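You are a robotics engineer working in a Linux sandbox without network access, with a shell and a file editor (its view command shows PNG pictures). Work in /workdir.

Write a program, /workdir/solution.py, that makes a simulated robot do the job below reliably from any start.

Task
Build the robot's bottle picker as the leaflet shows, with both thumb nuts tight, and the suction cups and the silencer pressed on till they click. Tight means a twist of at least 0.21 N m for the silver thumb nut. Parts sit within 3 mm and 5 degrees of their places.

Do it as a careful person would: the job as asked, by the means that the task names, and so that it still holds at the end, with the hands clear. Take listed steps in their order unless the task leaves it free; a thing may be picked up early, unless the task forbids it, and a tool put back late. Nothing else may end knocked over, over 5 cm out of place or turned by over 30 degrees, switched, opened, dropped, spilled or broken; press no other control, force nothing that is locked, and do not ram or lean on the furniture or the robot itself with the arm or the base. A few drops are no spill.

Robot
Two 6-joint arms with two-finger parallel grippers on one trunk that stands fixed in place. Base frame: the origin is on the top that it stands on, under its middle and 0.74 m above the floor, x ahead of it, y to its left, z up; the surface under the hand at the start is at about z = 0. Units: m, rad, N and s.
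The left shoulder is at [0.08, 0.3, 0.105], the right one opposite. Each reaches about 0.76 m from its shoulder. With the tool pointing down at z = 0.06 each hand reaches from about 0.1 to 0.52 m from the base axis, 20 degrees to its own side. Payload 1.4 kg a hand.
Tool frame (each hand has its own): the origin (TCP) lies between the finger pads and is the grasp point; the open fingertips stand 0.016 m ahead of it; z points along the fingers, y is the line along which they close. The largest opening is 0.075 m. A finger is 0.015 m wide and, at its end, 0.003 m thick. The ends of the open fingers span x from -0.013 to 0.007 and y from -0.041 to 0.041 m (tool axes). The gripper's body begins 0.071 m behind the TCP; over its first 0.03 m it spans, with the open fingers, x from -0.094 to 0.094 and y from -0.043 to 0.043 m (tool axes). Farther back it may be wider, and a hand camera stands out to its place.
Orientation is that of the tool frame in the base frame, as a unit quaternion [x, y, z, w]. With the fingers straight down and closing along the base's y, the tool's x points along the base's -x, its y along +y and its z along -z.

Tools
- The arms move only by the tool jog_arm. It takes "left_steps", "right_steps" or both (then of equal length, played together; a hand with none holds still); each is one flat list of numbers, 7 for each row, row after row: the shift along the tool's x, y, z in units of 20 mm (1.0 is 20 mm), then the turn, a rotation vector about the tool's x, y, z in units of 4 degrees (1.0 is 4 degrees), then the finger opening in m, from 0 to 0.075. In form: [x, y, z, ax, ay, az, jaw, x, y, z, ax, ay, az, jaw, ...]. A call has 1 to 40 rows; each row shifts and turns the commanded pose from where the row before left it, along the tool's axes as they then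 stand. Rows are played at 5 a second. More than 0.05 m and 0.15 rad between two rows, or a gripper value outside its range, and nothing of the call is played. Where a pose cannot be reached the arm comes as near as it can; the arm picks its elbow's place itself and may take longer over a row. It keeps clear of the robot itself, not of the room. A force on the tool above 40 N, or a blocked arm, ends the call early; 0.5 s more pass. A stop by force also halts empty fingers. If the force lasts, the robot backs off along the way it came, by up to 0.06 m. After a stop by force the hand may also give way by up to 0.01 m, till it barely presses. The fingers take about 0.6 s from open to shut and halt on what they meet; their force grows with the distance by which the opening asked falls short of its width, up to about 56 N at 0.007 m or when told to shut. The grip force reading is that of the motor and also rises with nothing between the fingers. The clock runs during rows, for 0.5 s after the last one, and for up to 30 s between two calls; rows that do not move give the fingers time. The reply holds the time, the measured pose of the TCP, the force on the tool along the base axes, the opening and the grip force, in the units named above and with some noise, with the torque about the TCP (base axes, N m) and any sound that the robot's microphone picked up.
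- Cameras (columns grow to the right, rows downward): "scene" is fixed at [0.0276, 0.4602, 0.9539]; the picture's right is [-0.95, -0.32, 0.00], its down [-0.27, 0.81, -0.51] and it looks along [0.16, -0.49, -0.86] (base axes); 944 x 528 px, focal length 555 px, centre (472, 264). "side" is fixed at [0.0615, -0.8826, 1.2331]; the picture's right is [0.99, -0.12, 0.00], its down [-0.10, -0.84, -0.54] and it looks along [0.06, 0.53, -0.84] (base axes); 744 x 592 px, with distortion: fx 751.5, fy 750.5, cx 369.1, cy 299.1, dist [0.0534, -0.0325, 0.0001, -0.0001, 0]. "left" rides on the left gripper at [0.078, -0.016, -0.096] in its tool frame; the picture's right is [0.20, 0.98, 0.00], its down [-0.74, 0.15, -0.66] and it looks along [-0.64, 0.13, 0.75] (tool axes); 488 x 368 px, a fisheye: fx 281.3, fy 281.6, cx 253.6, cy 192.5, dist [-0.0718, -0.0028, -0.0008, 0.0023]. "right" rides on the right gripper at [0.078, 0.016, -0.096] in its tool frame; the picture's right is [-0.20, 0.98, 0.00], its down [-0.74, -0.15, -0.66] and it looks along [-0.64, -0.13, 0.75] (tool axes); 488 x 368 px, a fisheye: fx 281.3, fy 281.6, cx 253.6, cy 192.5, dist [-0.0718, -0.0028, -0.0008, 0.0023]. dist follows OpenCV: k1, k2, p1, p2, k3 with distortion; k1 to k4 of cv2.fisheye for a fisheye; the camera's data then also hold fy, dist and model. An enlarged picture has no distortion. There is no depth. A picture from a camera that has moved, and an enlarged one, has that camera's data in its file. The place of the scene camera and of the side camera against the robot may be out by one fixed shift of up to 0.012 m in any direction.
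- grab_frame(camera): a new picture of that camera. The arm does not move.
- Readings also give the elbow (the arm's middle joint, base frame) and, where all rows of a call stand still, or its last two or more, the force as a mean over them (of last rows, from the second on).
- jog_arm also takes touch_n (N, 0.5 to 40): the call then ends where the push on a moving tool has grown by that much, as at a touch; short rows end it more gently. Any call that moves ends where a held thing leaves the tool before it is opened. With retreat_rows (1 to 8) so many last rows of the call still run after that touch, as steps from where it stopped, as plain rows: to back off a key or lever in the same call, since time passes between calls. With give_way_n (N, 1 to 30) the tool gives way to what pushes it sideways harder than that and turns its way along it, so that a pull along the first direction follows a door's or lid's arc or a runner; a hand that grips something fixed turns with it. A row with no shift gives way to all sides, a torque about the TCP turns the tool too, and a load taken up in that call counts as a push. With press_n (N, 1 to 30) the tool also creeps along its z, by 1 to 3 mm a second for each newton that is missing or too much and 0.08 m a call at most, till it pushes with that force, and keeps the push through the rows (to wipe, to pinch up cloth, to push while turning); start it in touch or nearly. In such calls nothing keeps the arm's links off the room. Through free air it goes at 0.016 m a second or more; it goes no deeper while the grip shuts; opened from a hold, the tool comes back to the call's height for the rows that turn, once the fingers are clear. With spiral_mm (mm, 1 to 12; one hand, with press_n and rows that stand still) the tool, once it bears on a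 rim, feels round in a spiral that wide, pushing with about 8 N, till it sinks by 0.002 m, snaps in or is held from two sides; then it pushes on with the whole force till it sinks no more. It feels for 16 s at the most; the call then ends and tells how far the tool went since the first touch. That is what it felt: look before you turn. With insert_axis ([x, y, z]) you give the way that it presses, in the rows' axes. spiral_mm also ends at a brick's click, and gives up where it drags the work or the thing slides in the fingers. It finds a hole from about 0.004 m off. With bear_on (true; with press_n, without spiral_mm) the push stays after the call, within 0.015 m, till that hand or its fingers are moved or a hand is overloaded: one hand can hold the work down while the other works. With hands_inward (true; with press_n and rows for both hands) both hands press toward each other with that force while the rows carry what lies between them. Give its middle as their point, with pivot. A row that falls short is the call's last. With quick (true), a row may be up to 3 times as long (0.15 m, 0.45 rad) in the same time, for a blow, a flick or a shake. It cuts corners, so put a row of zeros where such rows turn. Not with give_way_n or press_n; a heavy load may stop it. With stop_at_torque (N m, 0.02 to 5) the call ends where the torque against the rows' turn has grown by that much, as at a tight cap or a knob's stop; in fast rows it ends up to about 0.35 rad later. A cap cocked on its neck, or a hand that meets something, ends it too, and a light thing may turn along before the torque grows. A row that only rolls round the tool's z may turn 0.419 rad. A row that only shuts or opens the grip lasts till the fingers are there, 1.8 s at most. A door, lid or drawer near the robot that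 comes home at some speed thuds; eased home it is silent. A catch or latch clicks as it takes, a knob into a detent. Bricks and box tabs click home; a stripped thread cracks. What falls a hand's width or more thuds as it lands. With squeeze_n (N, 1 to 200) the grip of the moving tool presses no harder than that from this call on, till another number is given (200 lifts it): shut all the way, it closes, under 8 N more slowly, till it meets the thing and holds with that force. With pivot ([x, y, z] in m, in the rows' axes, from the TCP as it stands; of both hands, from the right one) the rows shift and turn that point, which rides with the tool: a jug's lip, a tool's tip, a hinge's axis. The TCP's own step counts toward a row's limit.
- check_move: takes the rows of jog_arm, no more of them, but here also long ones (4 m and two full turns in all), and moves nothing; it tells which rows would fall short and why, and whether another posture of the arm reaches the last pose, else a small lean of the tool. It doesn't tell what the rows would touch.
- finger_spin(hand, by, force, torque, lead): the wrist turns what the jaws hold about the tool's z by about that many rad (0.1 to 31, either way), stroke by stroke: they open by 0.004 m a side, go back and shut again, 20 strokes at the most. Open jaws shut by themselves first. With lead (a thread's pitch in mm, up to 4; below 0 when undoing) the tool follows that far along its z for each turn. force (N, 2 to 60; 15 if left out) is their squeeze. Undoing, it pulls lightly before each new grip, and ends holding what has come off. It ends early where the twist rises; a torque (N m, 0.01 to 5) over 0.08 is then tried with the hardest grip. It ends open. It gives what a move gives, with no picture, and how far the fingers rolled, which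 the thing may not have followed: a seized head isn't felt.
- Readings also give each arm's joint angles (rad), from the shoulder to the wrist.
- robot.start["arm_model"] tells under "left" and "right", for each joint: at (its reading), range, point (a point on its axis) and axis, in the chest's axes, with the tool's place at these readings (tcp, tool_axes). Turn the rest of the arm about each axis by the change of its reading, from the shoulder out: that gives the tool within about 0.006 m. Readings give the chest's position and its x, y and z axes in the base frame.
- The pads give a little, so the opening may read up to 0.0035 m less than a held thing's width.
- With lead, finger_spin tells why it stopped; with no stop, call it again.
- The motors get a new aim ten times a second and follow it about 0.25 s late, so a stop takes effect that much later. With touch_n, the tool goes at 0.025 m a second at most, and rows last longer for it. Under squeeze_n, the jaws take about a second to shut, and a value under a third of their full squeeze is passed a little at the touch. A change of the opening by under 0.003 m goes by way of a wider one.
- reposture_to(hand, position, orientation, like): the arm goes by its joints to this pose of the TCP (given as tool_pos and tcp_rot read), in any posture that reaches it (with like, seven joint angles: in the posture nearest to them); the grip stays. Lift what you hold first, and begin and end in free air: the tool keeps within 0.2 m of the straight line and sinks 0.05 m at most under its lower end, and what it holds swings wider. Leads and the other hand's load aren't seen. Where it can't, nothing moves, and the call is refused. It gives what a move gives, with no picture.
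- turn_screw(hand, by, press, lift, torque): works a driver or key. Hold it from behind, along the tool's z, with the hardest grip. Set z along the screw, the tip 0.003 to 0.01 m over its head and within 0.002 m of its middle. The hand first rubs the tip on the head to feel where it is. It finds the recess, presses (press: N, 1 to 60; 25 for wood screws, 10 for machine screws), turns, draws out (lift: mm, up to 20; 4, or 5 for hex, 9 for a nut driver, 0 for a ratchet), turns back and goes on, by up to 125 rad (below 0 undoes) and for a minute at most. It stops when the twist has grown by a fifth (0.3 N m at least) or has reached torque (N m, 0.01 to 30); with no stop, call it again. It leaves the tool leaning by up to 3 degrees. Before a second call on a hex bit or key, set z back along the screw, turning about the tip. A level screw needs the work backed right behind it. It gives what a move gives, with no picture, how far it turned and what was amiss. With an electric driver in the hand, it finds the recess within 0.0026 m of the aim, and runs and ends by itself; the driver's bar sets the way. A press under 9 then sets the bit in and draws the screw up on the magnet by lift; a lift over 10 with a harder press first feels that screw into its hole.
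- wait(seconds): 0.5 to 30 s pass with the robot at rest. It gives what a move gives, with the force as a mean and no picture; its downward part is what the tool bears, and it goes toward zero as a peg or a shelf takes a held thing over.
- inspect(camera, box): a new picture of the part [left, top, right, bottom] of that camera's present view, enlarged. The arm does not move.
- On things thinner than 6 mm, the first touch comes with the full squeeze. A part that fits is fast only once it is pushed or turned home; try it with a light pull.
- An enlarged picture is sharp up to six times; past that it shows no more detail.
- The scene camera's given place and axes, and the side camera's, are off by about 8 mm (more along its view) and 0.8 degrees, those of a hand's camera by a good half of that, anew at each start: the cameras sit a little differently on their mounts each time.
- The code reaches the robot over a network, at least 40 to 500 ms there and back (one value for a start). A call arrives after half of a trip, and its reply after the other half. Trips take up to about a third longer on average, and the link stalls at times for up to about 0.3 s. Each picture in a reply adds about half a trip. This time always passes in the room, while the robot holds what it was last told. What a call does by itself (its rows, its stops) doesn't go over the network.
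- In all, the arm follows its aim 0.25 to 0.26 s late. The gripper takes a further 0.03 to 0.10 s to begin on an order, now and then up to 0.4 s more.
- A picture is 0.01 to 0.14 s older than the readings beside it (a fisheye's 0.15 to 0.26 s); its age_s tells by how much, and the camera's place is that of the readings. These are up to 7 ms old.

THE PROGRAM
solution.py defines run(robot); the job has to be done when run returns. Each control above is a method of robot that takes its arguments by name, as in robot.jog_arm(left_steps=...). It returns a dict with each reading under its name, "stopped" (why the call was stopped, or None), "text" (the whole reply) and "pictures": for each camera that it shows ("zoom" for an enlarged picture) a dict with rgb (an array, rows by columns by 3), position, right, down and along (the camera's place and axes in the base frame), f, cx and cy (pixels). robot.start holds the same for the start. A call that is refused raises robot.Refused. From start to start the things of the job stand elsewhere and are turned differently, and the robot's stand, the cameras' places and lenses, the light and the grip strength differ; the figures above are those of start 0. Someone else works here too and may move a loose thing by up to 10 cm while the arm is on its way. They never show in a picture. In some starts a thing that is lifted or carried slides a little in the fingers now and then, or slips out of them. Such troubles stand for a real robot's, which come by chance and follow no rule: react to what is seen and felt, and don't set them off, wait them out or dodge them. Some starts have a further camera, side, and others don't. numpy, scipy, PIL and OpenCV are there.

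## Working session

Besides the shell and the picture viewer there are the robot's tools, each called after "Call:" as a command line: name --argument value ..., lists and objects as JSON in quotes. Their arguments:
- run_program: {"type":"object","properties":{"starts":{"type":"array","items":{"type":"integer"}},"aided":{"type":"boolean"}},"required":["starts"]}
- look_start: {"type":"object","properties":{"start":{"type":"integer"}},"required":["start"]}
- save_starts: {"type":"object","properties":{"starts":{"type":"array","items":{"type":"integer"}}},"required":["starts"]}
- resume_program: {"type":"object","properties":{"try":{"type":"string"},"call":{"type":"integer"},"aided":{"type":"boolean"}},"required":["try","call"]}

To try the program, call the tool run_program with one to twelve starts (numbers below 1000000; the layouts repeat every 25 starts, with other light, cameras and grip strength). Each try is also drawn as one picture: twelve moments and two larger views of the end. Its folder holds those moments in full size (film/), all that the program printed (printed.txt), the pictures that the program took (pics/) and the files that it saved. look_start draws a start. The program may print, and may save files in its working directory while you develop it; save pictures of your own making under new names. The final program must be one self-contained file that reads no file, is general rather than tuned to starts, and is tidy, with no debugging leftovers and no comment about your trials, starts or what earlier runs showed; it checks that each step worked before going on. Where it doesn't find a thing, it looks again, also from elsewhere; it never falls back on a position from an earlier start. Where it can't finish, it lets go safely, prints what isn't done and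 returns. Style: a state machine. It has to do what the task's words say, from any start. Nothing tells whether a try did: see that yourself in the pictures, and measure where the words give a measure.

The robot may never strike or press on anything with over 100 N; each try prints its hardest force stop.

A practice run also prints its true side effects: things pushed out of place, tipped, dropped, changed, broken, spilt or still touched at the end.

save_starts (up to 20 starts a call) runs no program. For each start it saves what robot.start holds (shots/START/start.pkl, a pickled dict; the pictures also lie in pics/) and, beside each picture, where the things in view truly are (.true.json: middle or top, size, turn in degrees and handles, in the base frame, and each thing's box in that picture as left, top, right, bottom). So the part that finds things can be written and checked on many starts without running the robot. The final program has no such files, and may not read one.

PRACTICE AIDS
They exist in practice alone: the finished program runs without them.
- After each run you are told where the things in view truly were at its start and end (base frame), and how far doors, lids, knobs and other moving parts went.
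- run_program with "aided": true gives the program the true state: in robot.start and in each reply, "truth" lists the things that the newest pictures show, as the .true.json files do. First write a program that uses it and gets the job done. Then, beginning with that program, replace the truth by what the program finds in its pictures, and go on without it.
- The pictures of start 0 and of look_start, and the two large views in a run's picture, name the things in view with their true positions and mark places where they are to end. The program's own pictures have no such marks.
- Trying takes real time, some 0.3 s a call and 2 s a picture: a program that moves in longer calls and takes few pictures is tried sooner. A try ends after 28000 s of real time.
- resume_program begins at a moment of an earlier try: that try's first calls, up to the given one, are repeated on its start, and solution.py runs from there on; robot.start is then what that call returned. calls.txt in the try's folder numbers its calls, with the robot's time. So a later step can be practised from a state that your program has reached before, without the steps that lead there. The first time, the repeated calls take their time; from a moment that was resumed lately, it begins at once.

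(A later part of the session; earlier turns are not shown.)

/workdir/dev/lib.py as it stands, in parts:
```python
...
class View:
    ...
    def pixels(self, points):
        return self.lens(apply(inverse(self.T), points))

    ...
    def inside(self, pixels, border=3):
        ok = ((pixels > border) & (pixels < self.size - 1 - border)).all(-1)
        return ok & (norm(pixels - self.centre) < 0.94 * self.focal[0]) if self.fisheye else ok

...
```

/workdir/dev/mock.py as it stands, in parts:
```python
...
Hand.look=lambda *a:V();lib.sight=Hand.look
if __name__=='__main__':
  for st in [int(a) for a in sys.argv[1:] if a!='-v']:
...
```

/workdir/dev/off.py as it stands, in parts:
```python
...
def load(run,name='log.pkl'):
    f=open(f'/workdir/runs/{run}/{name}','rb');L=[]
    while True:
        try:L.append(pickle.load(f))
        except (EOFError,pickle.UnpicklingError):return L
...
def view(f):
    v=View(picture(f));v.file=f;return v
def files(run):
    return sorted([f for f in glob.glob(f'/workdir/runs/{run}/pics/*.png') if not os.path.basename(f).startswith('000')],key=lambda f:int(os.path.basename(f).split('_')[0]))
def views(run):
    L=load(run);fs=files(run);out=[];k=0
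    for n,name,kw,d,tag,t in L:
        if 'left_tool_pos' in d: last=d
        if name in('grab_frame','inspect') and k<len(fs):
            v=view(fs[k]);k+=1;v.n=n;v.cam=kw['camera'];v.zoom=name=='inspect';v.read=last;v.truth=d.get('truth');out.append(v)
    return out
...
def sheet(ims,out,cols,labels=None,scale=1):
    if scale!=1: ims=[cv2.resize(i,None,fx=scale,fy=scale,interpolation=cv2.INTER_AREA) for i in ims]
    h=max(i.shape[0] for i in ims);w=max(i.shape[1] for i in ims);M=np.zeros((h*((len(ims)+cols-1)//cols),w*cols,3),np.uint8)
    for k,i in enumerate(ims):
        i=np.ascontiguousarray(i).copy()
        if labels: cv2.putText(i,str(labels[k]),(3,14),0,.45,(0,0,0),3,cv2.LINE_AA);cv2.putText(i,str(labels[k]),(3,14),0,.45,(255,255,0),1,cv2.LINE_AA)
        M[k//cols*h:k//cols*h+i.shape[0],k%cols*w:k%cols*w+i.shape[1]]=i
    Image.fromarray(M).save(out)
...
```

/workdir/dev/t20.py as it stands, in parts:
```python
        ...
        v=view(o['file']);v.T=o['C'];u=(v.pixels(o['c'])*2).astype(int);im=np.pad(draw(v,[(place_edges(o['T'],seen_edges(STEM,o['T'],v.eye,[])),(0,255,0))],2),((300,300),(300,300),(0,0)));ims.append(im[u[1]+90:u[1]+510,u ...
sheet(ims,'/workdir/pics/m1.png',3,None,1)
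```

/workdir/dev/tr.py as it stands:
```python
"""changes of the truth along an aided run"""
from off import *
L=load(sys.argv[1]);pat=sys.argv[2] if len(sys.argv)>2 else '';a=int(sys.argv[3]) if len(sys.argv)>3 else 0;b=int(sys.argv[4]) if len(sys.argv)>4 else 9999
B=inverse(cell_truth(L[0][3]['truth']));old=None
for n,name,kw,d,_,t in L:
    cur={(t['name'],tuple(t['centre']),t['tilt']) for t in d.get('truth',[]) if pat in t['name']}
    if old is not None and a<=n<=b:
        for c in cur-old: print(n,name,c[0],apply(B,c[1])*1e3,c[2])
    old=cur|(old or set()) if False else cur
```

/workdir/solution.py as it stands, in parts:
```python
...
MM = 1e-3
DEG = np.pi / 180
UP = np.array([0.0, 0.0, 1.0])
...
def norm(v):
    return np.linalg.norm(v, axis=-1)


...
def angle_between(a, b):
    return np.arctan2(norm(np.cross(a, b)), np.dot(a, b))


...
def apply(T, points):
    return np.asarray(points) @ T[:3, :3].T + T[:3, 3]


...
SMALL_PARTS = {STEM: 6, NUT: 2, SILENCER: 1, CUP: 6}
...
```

Call:
run_program --starts '[62,63,64,65,66,67,68,69,70,71]' --aided true

```text
start 62: the program ran to its end; ended at 1254 s after 519 calls; force stops 0; side effects: none; picture: runs/024_start62/film.png
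truly, at the start (base frame, m): cup stem middle [0.268, 0.678, 0.027], turned -63.0 degrees; cup stem middle [0.113, 0.549, 0.027], turned -80.0 degrees; cup stem middle [0.402, 0.512, 0.027], turned -171.0 degrees; cup stem middle [0.178, 0.691, 0.027], turned 84.0 degrees; cup stem middle [0.451, 0.472, 0.027], turned 5.0 degrees; cup stem middle [0.436, 0.308, 0.027], turned 98.0 degrees; keeper plate middle [0.23, 0.25, 0.016], turned -90.0 degrees; suction cup middle [0.447, 0.169, 0.014], turned 174.0 degrees; suction cup middle [0.115, -0.151, 0.014], turned 127.0 degrees; suction cup middle [0.414, 0.05, 0.014], turned 169.0 degrees; suction cup middle [0.228, -0.155, 0.014], turned -138.0 degrees; suction cup middle [0.489, 0.036, 0.014], turned -161.0 degrees; suction cup middle [0.386, -0.165, 0.014], turned 118.0 degrees; silver thumb nut middle [0.175, 0.277, 0.008], turned 98.0 degrees; silver thumb nut middle [0.247, -0.029, 0.008], turned 99.0 degrees; exhaust silencer middle [0.185, 0.525, 0.026], turned -160.0 degrees
truly, at the end (base frame, m): cup stem middle [0.335, 0.125, 0.059], turned 169.0 degrees; cup stem middle [0.335, 0.326, 0.059], turned -155.0 degrees; cup stem middle [0.335, 0.175, 0.059], turned 159.0 degrees; cup stem middle [0.335, 0.375, 0.059], turned -36.0 degrees; cup stem middle [0.335, 0.225, 0.059], turned 64.0 degrees; cup stem middle [0.405, 0.271, 0.055], turned 130.0 degrees; keeper plate middle [0.23, 0.25, 0.016], turned -90.0 degrees; suction cup middle [0.448, 0.168, 0.014], turned 170.0 degrees; suction cup middle [0.115, -0.151, 0.014], turned 127.0 degrees; suction cup middle [0.414, 0.05, 0.014], turned 169.0 degrees; suction cup middle [0.228, -0.155, 0.014], turned -138.0 degrees; suction cup middle [0.489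, 0.036, 0.014], turned -161.0 degrees; suction cup middle [0.386, -0.165, 0.014], turned 118.0 degrees; silver thumb nut middle [0.175, 0.277, 0.008], turned 98.0 degrees; silver thumb nut middle [0.247, -0.029, 0.008], turned 100.0 degrees; exhaust silencer middle [0.185, 0.525, 0.026], turned -160.0 degrees
align: the cup stem slipped out of the left hand
align: the cup stem slipped out of the left hand
hand_over: the cup stem slipped out of the left hand
hand_over: the cup stem slipped out of the right hand
align: the cup stem slipped out of the left hand
fetch: the cup stem is not where it was
Not done: cup stem at y = 25 mm; keeper plate at y = 0 mm; thumb nut at y = -175 mm; thumb nut at y = 175 mm; silencer at y = 0 mm; suction cup at y = -125 mm; suction cup at y = -75 mm; suction cup at y = -25 mm; suction cup at y = 25 mm; suction cup at y = 75 mm; suction cup at y = 125 mm

start 63: the program ran to its end; ended at 1985 s after 862 calls; force stops 0; side effects: none; picture: runs/024_start63/film.png
truly, at the start (base frame, m): cup stem middle [0.09, 0.626, 0.027], turned -64.0 degrees; cup stem middle [0.208, 0.683, 0.01], turned -87.0 degrees; cup stem middle [0.143, 0.515, 0.027], turned 90.0 degrees; cup stem middle [0.457, 0.311, 0.027], turned -54.0 degrees; cup stem middle [0.246, 0.468, 0.027], turned -173.0 degrees; cup stem middle [0.419, 0.662, 0.027], turned -66.0 degrees; keeper plate middle [0.23, 0.25, 0.016], turned -90.0 degrees; suction cup middle [0.296, -0.185, 0.014], turned -40.0 degrees; suction cup middle [0.098, -0.115, 0.014], turned 137.0 degrees; suction cup middle [0.463, -0.186, 0.014], turned -56.0 degrees; suction cup middle [0.381, -0.137, 0.014], turned -67.0 degrees; suction cup middle [0.497, 0.083, 0.014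], turned 72.0 degrees; suction cup middle [0.224, 0.012, 0.014], turned -18.0 degrees; silver thumb nut middle [0.416, 0.526, 0.008], turned 42.0 degrees; silver thumb nut middle [0.291, 0.099, 0.008], turned 75.0 degrees; exhaust silencer middle [0.162, 0.42, 0.026], turned -109.0 degrees
truly, at the end (base frame, m): cup stem middle [0.335, 0.376, 0.059], turned -146.0 degrees; cup stem middle [0.335, 0.125, 0.059], turned 124.0 degrees; cup stem middle [0.335, 0.175, 0.059], turned -147.0 degrees; cup stem middle [0.335, 0.275, 0.059], turned -123.0 degrees; cup stem middle [0.335, 0.325, 0.059], turned -79.0 degrees; cup stem middle [0.335, 0.225, 0.059], turned -102.0 degrees; keeper plate middle [0.335, 0.25, 0.053], turned -90.0 degrees; suction cup middle [0.335, 0.125, 0.091], turned -25.0 degrees; suction cup middle [0.335, 0.175, 0.091], turned 73.0 degrees; suction cup middle [0.335, 0.325, 0.091], turned 154.0 degrees; suction cup middle [0.335, 0.225, 0.091], turned -77.0 degrees; suction cup middle [0.335, 0.376, 0.091], turned 161.0 degrees; suction cup middle [0.335, 0.275, 0.091], turned 32.0 degrees; silver thumb nut middle [0.335, 0.425, 0.065], turned -8.0 degrees; silver thumb nut middle [0.335, 0.075, 0.065], turned -76.0 degrees; exhaust silencer middle [0.395, 0.25, 0.06], turned -124.0 degrees
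align: the cup stem slipped out of the left hand
fetch: the cup stem is not where it was
align: the cup stem slipped out of the right hand
set_down: the cup stem slipped out of the right hand
hand_over: the cup stem slipped out of the left hand
hand_over: the cup stem slipped out of the left hand
hand_over: the cup stem slipped out of the right hand
hand_over: the cup stem slipped out of the left hand
align: the keeper plate slipped out of the left hand
The thumb nut at y = 175 mm is tight at 0.39 N m.
The thumb nut at y = -175 mm is tight at 0.37 N m.
fetch: the suction cup is not where it was
fetch: the suction cup is not where it was
align: the suction cup slipped out of the left hand
align: the suction cup slipped out of the left hand
check: the suction cup at y = 25 mm is not seen in its place
align: the suction cup slipped out of the left hand
set_down: the suction cup slipped out of the right hand
set_down: the suction cup slipped out of the right hand
hand_over: the suction cup slipped out of the left hand
fetch: the fingers met something on their way down to the suction cup
The bottle picker is built.

start 64: the program ran to its end; ended at 4060 s after 1348 calls; force stops 0; side effects: none; picture: runs/024_start64/film.png
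truly, at the start (base frame, m): cup stem middle [0.437, 0.588, 0.027], turned -67.0 degrees; cup stem middle [0.127, 0.164, 0.027], turned 133.0 degrees; cup stem middle [0.451, 0.345, 0.027], turned 133.0 degrees; cup stem middle [0.501, 0.319, 0.027], turned 62.0 degrees; cup stem middle [0.156, 0.39, 0.027], turned -57.0 degrees; cup stem middle [0.297, 0.343, 0.027], turned -170.0 degrees; keeper plate middle [0.229, 0.147, 0.016], turned -89.0 degrees; suction cup middle [0.513, -0.247, 0.014], turned -100.0 degrees; suction cup middle [0.197, -0.254, 0.014], turned 15.0 degrees; suction cup middle [0.119, 0.078, 0.014], turned -63.0 degrees; suction cup middle [0.441, -0.033, 0.014], turned -156.0 degrees; suction cup middle [0.117, -0.1, 0.014], turned 66.0 degrees; suction cup middle [0.408, -0.108, 0.014], turned -35.0 degrees; silver thumb nut middle [0.403, 0.285, 0.008], turned 54.0 degrees; silver thumb nut middle [0.295, -0.17, 0.008], turned 153.0 degrees; exhaust silencer middle [0.263, 0.413, 0.009], turned -33.0 degrees
truly, at the end (base frame, m): cup stem middle [0.37, 0.303, 0.009], turned 178.0 degrees; cup stem middle [0.335, 0.075, 0.059], turned 88.0 degrees; cup stem middle [0.335, 0.175, 0.059], turned -2.0 degrees; cup stem middle [0.335, 0.125, 0.059], turned -43.0 degrees; cup stem middle [0.335, 0.226, 0.059], turned -57.0 degrees; cup stem middle [0.335, 0.025, 0.059], turned -65.0 degrees; keeper plate middle [0.229, 0.147, 0.016], turned -89.0 degrees; suction cup middle [0.513, -0.247, 0.014], turned -100.0 degrees; suction cup middle [0.197, -0.254, 0.014], turned 15.0 degrees; suction cup middle [0.119, 0.078, 0.014], turned -63.0 degrees; suction cup middle [0.441, -0.033, 0.014], turned -156.0 degrees; suction cup middle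 [0.117, -0.1, 0.014], turned 66.0 degrees; suction cup middle [0.408, -0.108, 0.014], turned -35.0 degrees; silver thumb nut middle [0.404, 0.285, 0.008], turned 54.0 degrees; silver thumb nut middle [0.295, -0.17, 0.008], turned 153.0 degrees; exhaust silencer middle [0.263, 0.413, 0.009], turned -33.0 degrees
align: the cup stem slipped out of the left hand
fetch: the fingers met something on their way down to the cup stem
fetch: the cup stem is not where it was
fetch: the cup stem is not where it was
fetch: the cup stem is not where it was
fetch: the left hand did not get the cup stem
fetch: the cup stem is not where it was
fetch: the cup stem is not where it was
fetch: the cup stem is not where it was
fetch: the cup stem is not where it was
fetch: the cup stem is not where it was
fetch: the cup stem is not where it was
fetch: the cup stem is not where it was
fetch: the cup stem is not where it was
fetch: the cup stem is not where it was
fetch: the cup stem is not where it was
fetch: the cup stem is not where it was
fetch: the cup stem is not where it was
fetch: the cup stem is not where it was
fetch: the cup stem is not where it was
Not done: cup stem at y = 125 mm; keeper plate at y = 0 mm; thumb nut at y = -175 mm; thumb nut at y = 175 mm; silencer at y = 0 mm; suction cup at y = -125 mm; suction cup at y = -75 mm; suction cup at y = -25 mm; suction cup at y = 25 mm; suction cup at y = 75 mm; suction cup at y = 125 mm

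start 65: the program ran to its end; ended at 1584 s after 655 calls; force stops 0; side effects: picker nut on the floor; picture: runs/024_start65/film.png
truly, at the start (base frame, m): cup stem middle [0.14, 0.188, 0.027], turned 157.0 degrees; cup stem middle [0.434, 0.199, 0.027], turned 48.0 degrees; cup stem middle [0.082, -0.071, 0.027], turned 113.0 degrees; cup stem middle [0.281, 0.045, 0.027], turned -146.0 degrees; cup stem middle [0.384, -0.012, 0.027], turned -174.0 degrees; cup stem middle [0.42, 0.057, 0.027], turned 139.0 degrees; keeper plate middle [0.23, -0.15, 0.016], turned -90.0 degrees; suction cup middle [0.523, -0.516, 0.014], turned -136.0 degrees; suction cup middle [0.377, -0.417, 0.014], turned -88.0 degrees; suction cup middle [0.269, -0.395, 0.014], turned 161.0 degrees; suction cup middle [0.403, -0.296, 0.014], turned 132.0 degrees; suction cup middle [0.343, -0.527, 0.014], turned 63.0 degrees; suction cup middle [0.227, -0.48, 0.014], turned 0.0 degrees; silver thumb nut middle [0.485, 0.177, 0.008], turned 75.0 degrees; silver thumb nut middle [0.129, -0.222, 0.008], turned -179.0 degrees; exhaust silencer middle [0.372, 0.068, 0.026], turned -4.0 degrees
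truly, at the end (base frame, m): cup stem middle [0.335, -0.175, 0.059], turned 97.0 degrees; cup stem middle [0.335, -0.024, 0.059], turned 122.0 degrees; cup stem middle [0.335, -0.276, 0.059], turned -28.0 degrees; cup stem middle [0.335, -0.125, 0.059], turned 154.0 degrees; cup stem middle [0.335, -0.225, 0.059], turned -144.0 degrees; cup stem middle [0.335, -0.075, 0.059], turned 154.0 degrees; keeper plate middle [0.336, -0.15, 0.053], turned 90.0 degrees; suction cup middle [0.523, -0.516, 0.014], turned -136.0 degrees; suction cup middle [0.377, -0.417, 0.014], turned -88.0 degrees; suction cup middle [0.248, -0.416, 0.016], turned -144.0 degrees; suction cup middle [0.403, -0.296, 0.014], turned 132.0 degrees; suction cup middle [0.343, -0.527, 0.014], turned 63.0 degrees; suction cup middle [0.227, -0.48, 0.014], turned 0.0 degrees; silver thumb nut middle [0.335, 0.025, 0.065], turned 39.0 degrees; silver thumb nut middle [-1.606, -1.512, -0.726], turned 56.0 degrees; exhaust silencer middle [0.372, 0.068, 0.026], turned -4.0 degrees
align: the cup stem slipped out of the left hand
align: the cup stem slipped out of the right hand
check: the cup stem at y = -125 mm is not seen in its place
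fetch: the cup stem is not where it was
fetch: the fingers met something on their way down to the cup stem
lay_down: the cup stem slipped out of the right hand
align: the keeper plate slipped out of the right hand
check: the keeper plate at y = 0 mm is not home
choose: no hand can take the keeper plate as it lies
fetch: the keeper plate is not where it was
fetch: the keeper plate is not where it was
The thumb nut at y = 175 mm is tight at 0.38 N m.
align: the thumb nut slipped out of the right hand
check: the thumb nut at y = -175 mm is not seen in its place
Not done: thumb nut at y = -175 mm; silencer at y = 0 mm; suction cup at y = -125 mm; suction cup at y = -75 mm; suction cup at y = -25 mm; suction cup at y = 25 mm; suction cup at y = 75 mm; suction cup at y = 125 mm

start 66: the program ran to its end; ended at 1701 s after 649 calls; force stops 0; side effects: none; picture: runs/024_start66/film.png
truly, at the start (base frame, m): cup stem middle [0.25, 0.565, 0.027], turned -70.0 degrees; cup stem middle [0.427, 0.193, 0.027], turned 97.0 degrees; cup stem middle [0.471, 0.461, 0.027], turned -80.0 degrees; cup stem middle [0.435, 0.294, 0.027], turned -32.0 degrees; cup stem middle [0.176, 0.565, 0.027], turned 115.0 degrees; cup stem middle [0.271, 0.341, 0.01], turned -148.0 degrees; keeper plate middle [0.23, 0.15, 0.016], turned -90.0 degrees; suction cup middle [0.382, -0.227, 0.014], turned -70.0 degrees; suction cup middle [0.454, -0.125, 0.014], turned -44.0 degrees; suction cup middle [0.219, -0.085, 0.014], turned -20.0 degrees; suction cup middle [0.421, -0.032, 0.014], turned -107.0 degrees; suction cup middle [0.081, -0.091, 0.014], turned 169.0 degrees; suction cup middle [0.248, -0.254, 0.014], turned 54.0 degrees; silver thumb nut middle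 [0.318, 0.62, 0.008], turned 100.0 degrees; silver thumb nut middle [0.302, -0.166, 0.008], turned -52.0 degrees; exhaust silencer middle [0.37, 0.355, 0.026], turned 25.0 degrees
truly, at the end (base frame, m): cup stem middle [0.335, 0.075, 0.059], turned -76.0 degrees; cup stem middle [0.335, 0.225, 0.059], turned 45.0 degrees; cup stem middle [0.259, 0.205, 0.021], turned 47.0 degrees; cup stem middle [0.335, 0.125, 0.059], turned -152.0 degrees; cup stem middle [0.335, 0.025, 0.059], turned 12.0 degrees; cup stem middle [0.335, 0.276, 0.059], turned 79.0 degrees; keeper plate middle [0.23, 0.15, 0.016], turned -90.0 degrees; suction cup middle [0.382, -0.227, 0.014], turned -70.0 degrees; suction cup middle [0.454, -0.125, 0.014], turned -44.0 degrees; suction cup middle [0.219, -0.085, 0.014], turned -20.0 degrees; suction cup middle [0.421, -0.032, 0.014], turned -107.0 degrees; suction cup middle [0.081, -0.091, 0.014], turned 169.0 degrees; suction cup middle [0.248, -0.254, 0.014], turned 54.0 degrees; silver thumb nut middle [0.318, 0.62, 0.008], turned 100.0 degrees; silver thumb nut middle [0.302, -0.166, 0.008], turned -52.0 degrees; exhaust silencer middle [0.37, 0.355, 0.026], turned 25.0 degrees
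align: the cup stem slipped out of the left hand
check: the cup stem at y = 125 mm is not seen in its place
align: the cup stem slipped out of the left hand
check: the cup stem at y = 75 mm is not seen in its place
align: the cup stem slipped out of the left hand
check: the cup stem at y = 25 mm is not seen in its place
align: the cup stem slipped out of the left hand
align: the cup stem slipped out of the right hand
Not done: cup stem at y = 25 mm; keeper plate at y = 0 mm; thumb nut at y = -175 mm; thumb nut at y = 175 mm; silencer at y = 0 mm; suction cup at y = -125 mm; suction cup at y = -75 mm; suction cup at y = -25 mm; suction cup at y = 25 mm; suction cup at y = 75 mm; suction cup at y = 125 mm

start 67: the program ran to its end; ended at 1122 s after 555 calls; force stops 1, the hardest at 46 N; side effects: none; picture: runs/024_start67/film.png
truly, at the start (base frame, m): cup stem middle [0.176, 0.16, 0.027], turned -142.0 degrees; cup stem middle [0.143, 0.29, 0.027], turned 10.0 degrees; cup stem middle [0.409, 0.112, 0.027], turned -106.0 degrees; cup stem middle [0.388, 0.211, 0.027], turned 63.0 degrees; cup stem middle [0.194, 0.275, 0.027], turned 34.0 degrees; cup stem middle [0.241, 0.305, 0.027], turned 111.0 degrees; keeper plate middle [0.23, 0.05, 0.016], turned -90.0 degrees; suction cup middle [0.303, -0.296, 0.014], turned -142.0 degrees; suction cup middle [0.157, -0.14, 0.014], turned 31.0 degrees; suction cup middle [0.198, -0.45, 0.014], turned 94.0 degrees; suction cup middle [0.414, -0.017, 0.014], turned 85.0 degrees; suction cup middle [0.387, -0.238, 0.014], turned 79.0 degrees; suction cup middle [0.4, -0.391, 0.014], turned 171.0 degrees; silver thumb nut middle [0.572, 0.399, 0.008], turned 124.0 degrees; silver thumb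 nut middle [0.409, -0.133, 0.008], turned -51.0 degrees; exhaust silencer middle [0.494, 0.327, 0.026], turned 29.0 degrees
truly, at the end (base frame, m): cup stem middle [0.335, 0.025, 0.059], turned -97.0 degrees; cup stem middle [0.335, -0.075, 0.059], turned 159.0 degrees; cup stem middle [0.335, -0.025, 0.059], turned -122.0 degrees; cup stem middle [0.335, 0.075, 0.059], turned 33.0 degrees; cup stem middle [0.335, 0.125, 0.059], turned 79.0 degrees; cup stem middle [0.335, 0.176, 0.059], turned 95.0 degrees; keeper plate middle [0.335, 0.05, 0.053], turned -90.0 degrees; suction cup middle [0.335, 0.025, 0.091], turned 158.0 degrees; suction cup middle [0.335, 0.176, 0.091], turned -74.0 degrees; suction cup middle [0.335, -0.075, 0.091], turned -116.0 degrees; suction cup middle [0.335, 0.075, 0.091], turned 55.0 degrees; suction cup middle [0.335, -0.025, 0.091], turned 153.0 degrees; suction cup middle [0.335, 0.125, 0.091], turned 3.0 degrees; silver thumb nut middle [0.335, 0.225, 0.065], turned 87.0 degrees; silver thumb nut middle [0.335, -0.125, 0.065], turned -131.0 degrees; exhaust silencer middle [0.395, 0.05, 0.06], turned -135.0 degrees
The thumb nut at y = -175 mm is tight at 0.39 N m.
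set_down: the thumb nut slipped out of the left hand
align: the thumb nut slipped out of the left hand
check: the thumb nut at y = 175 mm is not home
align: the left hand did not get through: stopped in row 3 (left hand): the force on the tool passed its limit at 46 N (the readings are from after the stop); the commanded pose is now the measured one
The thumb nut at y = 175 mm is tight at 0.38 N m.
align: the silencer slipped out of the left hand
align: the suction cup slipped out of the right hand
The bottle picker is built.

start 68: the program ran to its end; ended at 940 s after 427 calls; force stops 0; side effects: none; picture: runs/024_start68/film.png
truly, at the start (base frame, m): cup stem middle [0.496, 0.589, 0.027], turned -94.0 degrees; cup stem middle [0.111, 0.516, 0.027], turned -22.0 degrees; cup stem middle [0.165, 0.661, 0.027], turned -174.0 degrees; cup stem middle [0.086, 0.564, 0.027], turned -13.0 degrees; cup stem middle [0.251, 0.669, 0.027], turned 108.0 degrees; cup stem middle [0.252, 0.491, 0.027], turned 52.0 degrees; keeper plate middle [0.23, 0.25, 0.016], turned -90.0 degrees; suction cup middle [0.138, 0.194, 0.014], turned 131.0 degrees; suction cup middle [0.387, -0.032, 0.014], turned 101.0 degrees; suction cup middle [0.094, 0.021, 0.014], turned 144.0 degrees; suction cup middle [0.158, -0.068, 0.014], turned -13.0 degrees; suction cup middle [0.127, -0.143, 0.014], turned -91.0 degrees; suction cup middle [0.239, -0.013, 0.014], turned 114.0 degrees; silver thumb nut middle [0.252, 0.717, 0.008], turned -1.0 degrees; silver thumb nut middle [0.542, -0.071, 0.008], turned 67.0 degrees; exhaust silencer middle [0.372, 0.365, 0.026], turned 80.0 degrees
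truly, at the end (base frame, m): cup stem middle [0.335, 0.124, 0.059], turned -138.0 degrees; cup stem middle [0.336, 0.273, 0.06], turned 34.0 degrees; cup stem middle [0.335, 0.376, 0.059], turned 126.0 degrees; cup stem middle [0.334, 0.326, 0.06], turned -114.0 degrees; cup stem middle [0.335, 0.225, 0.059], turned -11.0 degrees; cup stem middle [0.335, 0.175, 0.059], turned -7.0 degrees; keeper plate middle [0.288, 0.257, 0.056], turned 41.0 degrees; suction cup middle [0.156, 0.194, 0.016], turned 88.0 degrees; suction cup middle [0.387, -0.032, 0.014], turned 101.0 degrees; suction cup middle [0.094, 0.021, 0.014], turned 144.0 degrees; suction cup middle [0.158, -0.068, 0.014], turned -13.0 degrees; suction cup middle [0.127, -0.143, 0.014], turned -91.0 degrees; suction cup middle [0.239, -0.013, 0.014], turned 114.0 degrees; silver thumb nut middle [0.252, 0.717, 0.008], turned -1.0 degrees; silver thumb nut middle [0.542, -0.071, 0.008], turned 67.0 degrees; exhaust silencer middle [0.372, 0.365, 0.026], turned 80.0 degrees
align: the cup stem slipped out of the left hand
set_down: the cup stem slipped out of the right hand
align: the cup stem slipped out of the left hand
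align: the keeper plate slipped out of the left hand
align: the keeper plate slipped out of the left hand
choose: no hand can take the keeper plate as it lies
choose: no hand can take the keeper plate as it lies
choose: no hand can take the keeper plate as it lies
choose: no hand can take the keeper plate as it lies
choose: no hand can take the keeper plate as it lies
choose: no hand can take the keeper plate as it lies
choose: no hand can take the keeper plate as it lies
choose: no hand can take the keeper plate as it lies
choose: no hand can take the keeper plate as it lies
choose: no hand can take the keeper plate as it lies
choose: no hand can take the keeper plate as it lies
choose: no hand can take the keeper plate as it lies
choose: no hand can take the keeper plate as it lies
choose: no hand can take the keeper plate as it lies
choose: no hand can take the keeper plate as it lies
choose: no hand can take the keeper plate as it lies
choose: no hand can take the keeper plate as it lies
choose: no hand can take the keeper plate as it lies
choose: no hand can take the keeper plate as it lies
choose: no hand can take the keeper plate as it lies
choose: no hand can take the keeper plate as it lies
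choose: no hand can take the keeper plate as it lies
choose: no hand can take the keeper plate as it lies
choose: no hand can take the keeper plate as it lies
choose: no hand can take the keeper plate as it lies
Not done: keeper plate at y = 0 mm; thumb nut at y = -175 mm; thumb nut at y = 175 mm; silencer at y = 0 mm; suction cup at y = -125 mm; suction cup at y = -75 mm; suction cup at y = -25 mm; suction cup at y = 25 mm; suction cup at y = 75 mm; suction cup at y = 125 mm

start 69: the program ran to its end; ended at 2538 s after 1022 calls; force stops 0; side effects: none; picture: runs/024_start69/film.png
truly, at the start (base frame, m): cup stem middle [0.438, -0.097, 0.027], turned 30.0 degrees; cup stem middle [0.209, 0.257, 0.027], turned -119.0 degrees; cup stem middle [0.084, -0.067, 0.027], turned -56.0 degrees; cup stem middle [0.404, 0.249, 0.027], turned 136.0 degrees; cup stem middle [0.503, 0.08, 0.027], turned 10.0 degrees; cup stem middle [0.373, -0.028, 0.027], turned -123.0 degrees; keeper plate middle [0.233, -0.15, 0.016], turned -89.0 degrees; suction cup middle [0.159, -0.393, 0.014], turned -107.0 degrees; suction cup middle [0.379, -0.566, 0.014], turned -145.0 degrees; suction cup middle [0.302, -0.417, 0.014], turned -84.0 degrees; suction cup middle [0.479, -0.541, 0.014], turned 5.0 degrees; suction cup middle [0.383, -0.322, 0.014], turned 105.0 degrees; suction cup middle [0.424, -0.397, 0.014], turned 132.0 degrees; silver thumb nut middle [0.444, 0.059, 0.008], turned 14.0 degrees; silver thumb nut middle [0.148, -0.312, 0.008], turned 47.0 degrees; exhaust silencer middle [0.357, 0.353, 0.026], turned 137.0 degrees
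truly, at the end (base frame, m): cup stem middle [0.335, -0.225, 0.059], turned -34.0 degrees; cup stem middle [0.335, -0.075, 0.059], turned 12.0 degrees; cup stem middle [0.335, -0.276, 0.059], turned -123.0 degrees; cup stem middle [0.335, -0.125, 0.059], turned 12.0 degrees; cup stem middle [0.335, -0.024, 0.059], turned -34.0 degrees; cup stem middle [0.335, -0.175, 0.059], turned 56.0 degrees; keeper plate middle [0.336, -0.15, 0.053], turned -90.0 degrees; suction cup middle [0.335, -0.225, 0.091], turned -17.0 degrees; suction cup middle [0.335, -0.276, 0.091], turned -26.0 degrees; suction cup middle [0.335, -0.175, 0.091], turned 151.0 degrees; suction cup middle [0.335, -0.024, 0.091], turned -114.0 degrees; suction cup middle [0.335, -0.125, 0.091], turned 30.0 degrees; suction cup middle [0.335, -0.075, 0.091], turned -63.0 degrees; silver thumb nut middle [0.335, 0.025, 0.065], turned 175.0 degrees; silver thumb nut middle [0.335, -0.325, 0.065], turned 104.0 degrees; exhaust silencer middle [0.395, -0.15, 0.06], turned 91.0 degrees
align: the cup stem slipped out of the left hand
check: the cup stem at y = 125 mm is not seen in its place
align: the cup stem slipped out of the right hand
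align: the cup stem slipped out of the right hand
check: the cup stem at y = 25 mm is not seen in its place
align: the cup stem slipped out of the left hand
check: the cup stem at y = 25 mm is not seen in its place
align: the cup stem slipped out of the right hand
check: the cup stem at y = -25 mm is not seen in its place
lay_down: the cup stem slipped out of the right hand
fetch: the right hand did not get the cup stem
align: the cup stem slipped out of the right hand
align: the cup stem slipped out of the left hand
align: the keeper plate slipped out of the right hand
The thumb nut at y = 175 mm is tight at 0.37 N m.
The thumb nut at y = -175 mm is tight at 0.40 N m.
align: the suction cup slipped out of the right hand
fetch: the suction cup is not where it was
fetch: the suction cup is not where it was
The bottle picker is built.

start 70: the program ran to its end; ended at 1887 s after 844 calls; force stops 0; side effects: none; picture: runs/024_start70/film.png
truly, at the start (base frame, m): cup stem middle [0.517, 0.598, 0.027], turned 35.0 degrees; cup stem middle [0.338, 0.71, 0.027], turned 145.0 degrees; cup stem middle [0.239, 0.669, 0.027], turned 145.0 degrees; cup stem middle [0.384, 0.466, 0.027], turned 74.0 degrees; cup stem middle [0.469, 0.457, 0.027], turned 21.0 degrees; cup stem middle [0.147, 0.302, 0.027], turned 16.0 degrees; keeper plate middle [0.23, 0.25, 0.016], turned -90.0 degrees; suction cup middle [0.117, 0.001, 0.014], turned -7.0 degrees; suction cup middle [0.338, 0.001, 0.014], turned 157.0 degrees; suction cup middle [0.507, -0.229, 0.014], turned -4.0 degrees; suction cup middle [0.221, -0.061, 0.014], turned 2.0 degrees; suction cup middle [0.285, -0.232, 0.014], turned 104.0 degrees; silver thumb nut middle [0.12, 0.443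, 0.008], turned -32.0 degrees; silver thumb nut middle [0.451, 0.113, 0.008], turned 86.0 degrees; exhaust silencer middle [0.451, 0.376, 0.026], turned 172.0 degrees; leaflet middle [0.604, 0.232, 0.133], turned -91.0 degrees
truly, at the end (base frame, m): cup stem middle [0.335, 0.175, 0.059], turned -25.0 degrees; cup stem middle [0.335, 0.225, 0.059], turned 70.0 degrees; cup stem middle [0.335, 0.124, 0.059], turned -170.0 degrees; cup stem middle [0.335, 0.275, 0.059], turned -1.0 degrees; cup stem middle [0.335, 0.325, 0.059], turned -83.0 degrees; cup stem middle [0.335, 0.375, 0.059], turned 38.0 degrees; keeper plate middle [0.335, 0.251, 0.053], turned -90.0 degrees; suction cup middle [0.335, 0.225, 0.091], turned -22.0 degrees; suction cup middle [0.335, 0.175, 0.091], turned 77.0 degrees; suction cup middle [0.335, 0.275, 0.091], turned 52.0 degrees; suction cup middle [0.335, 0.124, 0.091], turned 27.0 degrees; suction cup middle [0.335, 0.375, 0.091], turned 136.0 degrees; suction cup middle [0.345, 0.233, 0.118], turned 43.0 degrees; silver thumb nut middle [0.335, 0.425, 0.065], turned -109.0 degrees; silver thumb nut middle [0.335, 0.075, 0.065], turned -113.0 degrees; exhaust silencer middle [0.395, 0.25, 0.06], turned 82.0 degrees
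align: the cup stem slipped out of the left hand
align: the cup stem slipped out of the left hand
check: the cup stem at y = -125 mm is not home
hand_over: the cup stem slipped out of the left hand
The thumb nut at y = 175 mm is tight at 0.37 N m.
The thumb nut at y = -175 mm is tight at 0.37 N m.
align: the suction cup slipped out of the left hand
check: the suction cup at y = 75 mm is not seen in its place
align: the suction cup slipped out of the right hand
align: the suction cup slipped out of the right hand
set_down: the suction cup slipped out of the right hand
fetch: the fingers met something on their way down to the suction cup
lay_down: the suction cup slipped out of the right hand
align: the suction cup slipped out of the left hand
Not done: suction cup at y = 75 mm

start 71: the program ran to its end; ended at 3037 s after 1111 calls; force stops 0; side effects: none; picture: runs/024_start71/film.png
truly, at the start (base frame, m): cup stem middle [0.138, 0.019, 0.027], turned -150.0 degrees; cup stem middle [0.292, -0.139, 0.027], turned 64.0 degrees; cup stem middle [0.509, 0.006, 0.027], turned 39.0 degrees; cup stem middle [0.096, 0.08, 0.027], turned 100.0 degrees; cup stem middle [0.259, 0.068, 0.027], turned 172.0 degrees; cup stem middle [0.448, -0.172, 0.027], turned -51.0 degrees; keeper plate middle [0.23, -0.25, 0.016], turned -90.0 degrees; suction cup middle [0.16, -0.42, 0.014], turned 63.0 degrees; suction cup middle [0.417, -0.401, 0.014], turned -68.0 degrees; suction cup middle [0.449, -0.616, 0.014], turned 134.0 degrees; suction cup middle [0.31, -0.49, 0.014], turned -58.0 degrees; suction cup middle [0.331, -0.568, 0.014], turned -87.0 degrees; suction cup middle [0.101, -0.537, 0.014], turned -66.0 degrees; silver thumb nut middle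 [0.324, 0.215, 0.008], turned -59.0 degrees; silver thumb nut middle [0.228, -0.515, 0.008], turned -16.0 degrees; exhaust silencer middle [0.432, -0.121, 0.026], turned 93.0 degrees
truly, at the end (base frame, m): cup stem middle [0.335, -0.325, 0.059], turned 140.0 degrees; cup stem middle [0.335, -0.125, 0.059], turned -136.0 degrees; cup stem middle [0.367, -0.125, 0.009], turned -30.0 degrees; cup stem middle [0.335, -0.225, 0.059], turned 11.0 degrees; cup stem middle [0.335, -0.175, 0.059], turned 57.0 degrees; cup stem middle [0.335, -0.275, 0.059], turned 133.0 degrees; keeper plate middle [0.23, -0.25, 0.016], turned -90.0 degrees; suction cup middle [0.16, -0.42, 0.014], turned 63.0 degrees; suction cup middle [0.416, -0.403, 0.014], turned -66.0 degrees; suction cup middle [0.449, -0.616, 0.014], turned 134.0 degrees; suction cup middle [0.31, -0.49, 0.014], turned -58.0 degrees; suction cup middle [0.331, -0.568, 0.014], turned -87.0 degrees; suction cup middle [0.101, -0.537, 0.014], turned -66.0 degrees; silver thumb nut middle [0.324, 0.215, 0.008], turned -59.0 degrees; silver thumb nut middle [0.228, -0.515, 0.008], turned -16.0 degrees; exhaust silencer middle [0.458, -0.051, 0.009], turned -83.0 degrees
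align: the cup stem slipped out of the right hand
align: the cup stem slipped out of the right hand
check: the cup stem at y = -25 mm is not seen in its place
align: the cup stem slipped out of the right hand
align: the cup stem slipped out of the left hand
check: the cup stem at y = 125 mm is not seen in its place
align: the cup stem slipped out of the left hand
lay_down: the cup stem slipped out of the right hand
set_down: the cup stem slipped out of the left hand
align: the cup stem slipped out of the right hand
check: the cup stem at y = -125 mm is not seen in its place
fetch: the fingers met something on their way down to the cup stem
choose: no hand can take the cup stem as it lies
fetch: the right hand did not get the cup stem
choose: no hand can take the cup stem as it lies
fetch: the right hand did not get the cup stem
fetch: the cup stem is not where it was
fetch: the cup stem is not where it was
fetch: the cup stem is not where it was
fetch: the cup stem is not where it was
fetch: the cup stem is not where it was
Not done: cup stem at y = -125 mm; keeper plate at y = 0 mm; thumb nut at y = -175 mm; thumb nut at y = 175 mm; silencer at y = 0 mm; suction cup at y = -125 mm; suction cup at y = -75 mm; suction cup at y = -25 mm; suction cup at y = 25 mm; suction cup at y = 75 mm; suction cup at y = 125 mm
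```

```bash
cd /workdir; cp /tmp/final_023.py solution.py; cat > dev/near.py <<'E'
"""near.py run x y: identify calls near a place"""
from off import *
run=sys.argv[1];p=np.array([float(a) for a in sys.argv[2:4]])*MM;a=int(sys.argv[4]) if len(sys.argv)>4 else 0
for n,tag,kw in load(run,'keep.pkl'):
    if n>a and kw.get('kind')=='identify' and norm(kw['point'][:2]-p)<.04:
        sh={s.name:s for s in SMALL_PARTS}.get(kw['shape'])
        print(n,'F' if kw['reach']<.025 else 'S',(kw['point']/MM).round().astype(int),kw['shape'],'%.2f'%kw['score'],sh and (apply(kw['P'],UP*sh.height/2)/MM).round().astype(int),sh and int(angle_between(kw['P'][:3,2],UP)/DEG))
E
cd dev; python3 near.py 024_start62 70 21 200 | head -12;python3 tr.py 024_start62 stem 200 | tail -2; echo; python3 near.py 024_start66 -76 55 200 | head -14; python3 tr.py 024_start66 stem 200 | tail -2
```

```text
377 jog_arm cup stem [   2. -125.   76.] 0
379 jog_arm cup stem [   0. -125.   59.] 0

339 S [-102   60   34] thumb nut 0.36 [-95  77  24] 175
552 S [-103   57   34] thumb nut 0.30 [-91  59  32] 167
558 S [-100   56   34] cup stem 0.48 [-83  78  33] 77
510 jog_arm cup stem [ 0. 75. 76.] 0
511 jog_arm cup stem [ 0. 75. 59.] 0
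```

```bash
cd /workdir/dev; cat > crop.py <<'E'
"""crop.py run x y z from: crops of whole views round a place"""
from off import *
def crops(run,p,a,count=4):
    L=load(run);fs=files(run);idx=[n for n,name,*_ in L if name in('grab_frame','inspect')];nm={n:name for n,name,*_ in L};out=[]
    for n,tag,kw in load(run,'keep.pkl'):
        if n>a and tag=='view' and nm[n]=='grab_frame':
            v=view(fs[idx.index(n)]);v.T=kw['T'];u=v.pixels(p)
            if v.inside(u,45): out.append((norm(v.eye-p),n,v,u))
    out.sort(key=lambda o:o[0]);return out[:count]
if __name__=='__main__':
    ims=[];lab=[];A=sys.argv[1:]
    while A:
        run,p,a,A=A[0],np.array([float(x) for x in A[1:4]])*MM,int(A[4]),A[5:]
        for d,n,v,u in crops(run,p,a):
            x,y=u.astype(int);ims.append(cv2.resize(v.rgb[y-45:y+45,x-45:x+45],None,fx=2.5,fy=2.5,interpolation=cv2.INTER_CUBIC));lab.append(f'{run[-2:]} {n} d={d:.2f}')
    sheet(ims,'/workdir/pics/m1.png',4,lab)
E
python3 crop.py 024_start62 70 21 55 380 024_start66 -76 55 21 512
```

```text
(no output)
```

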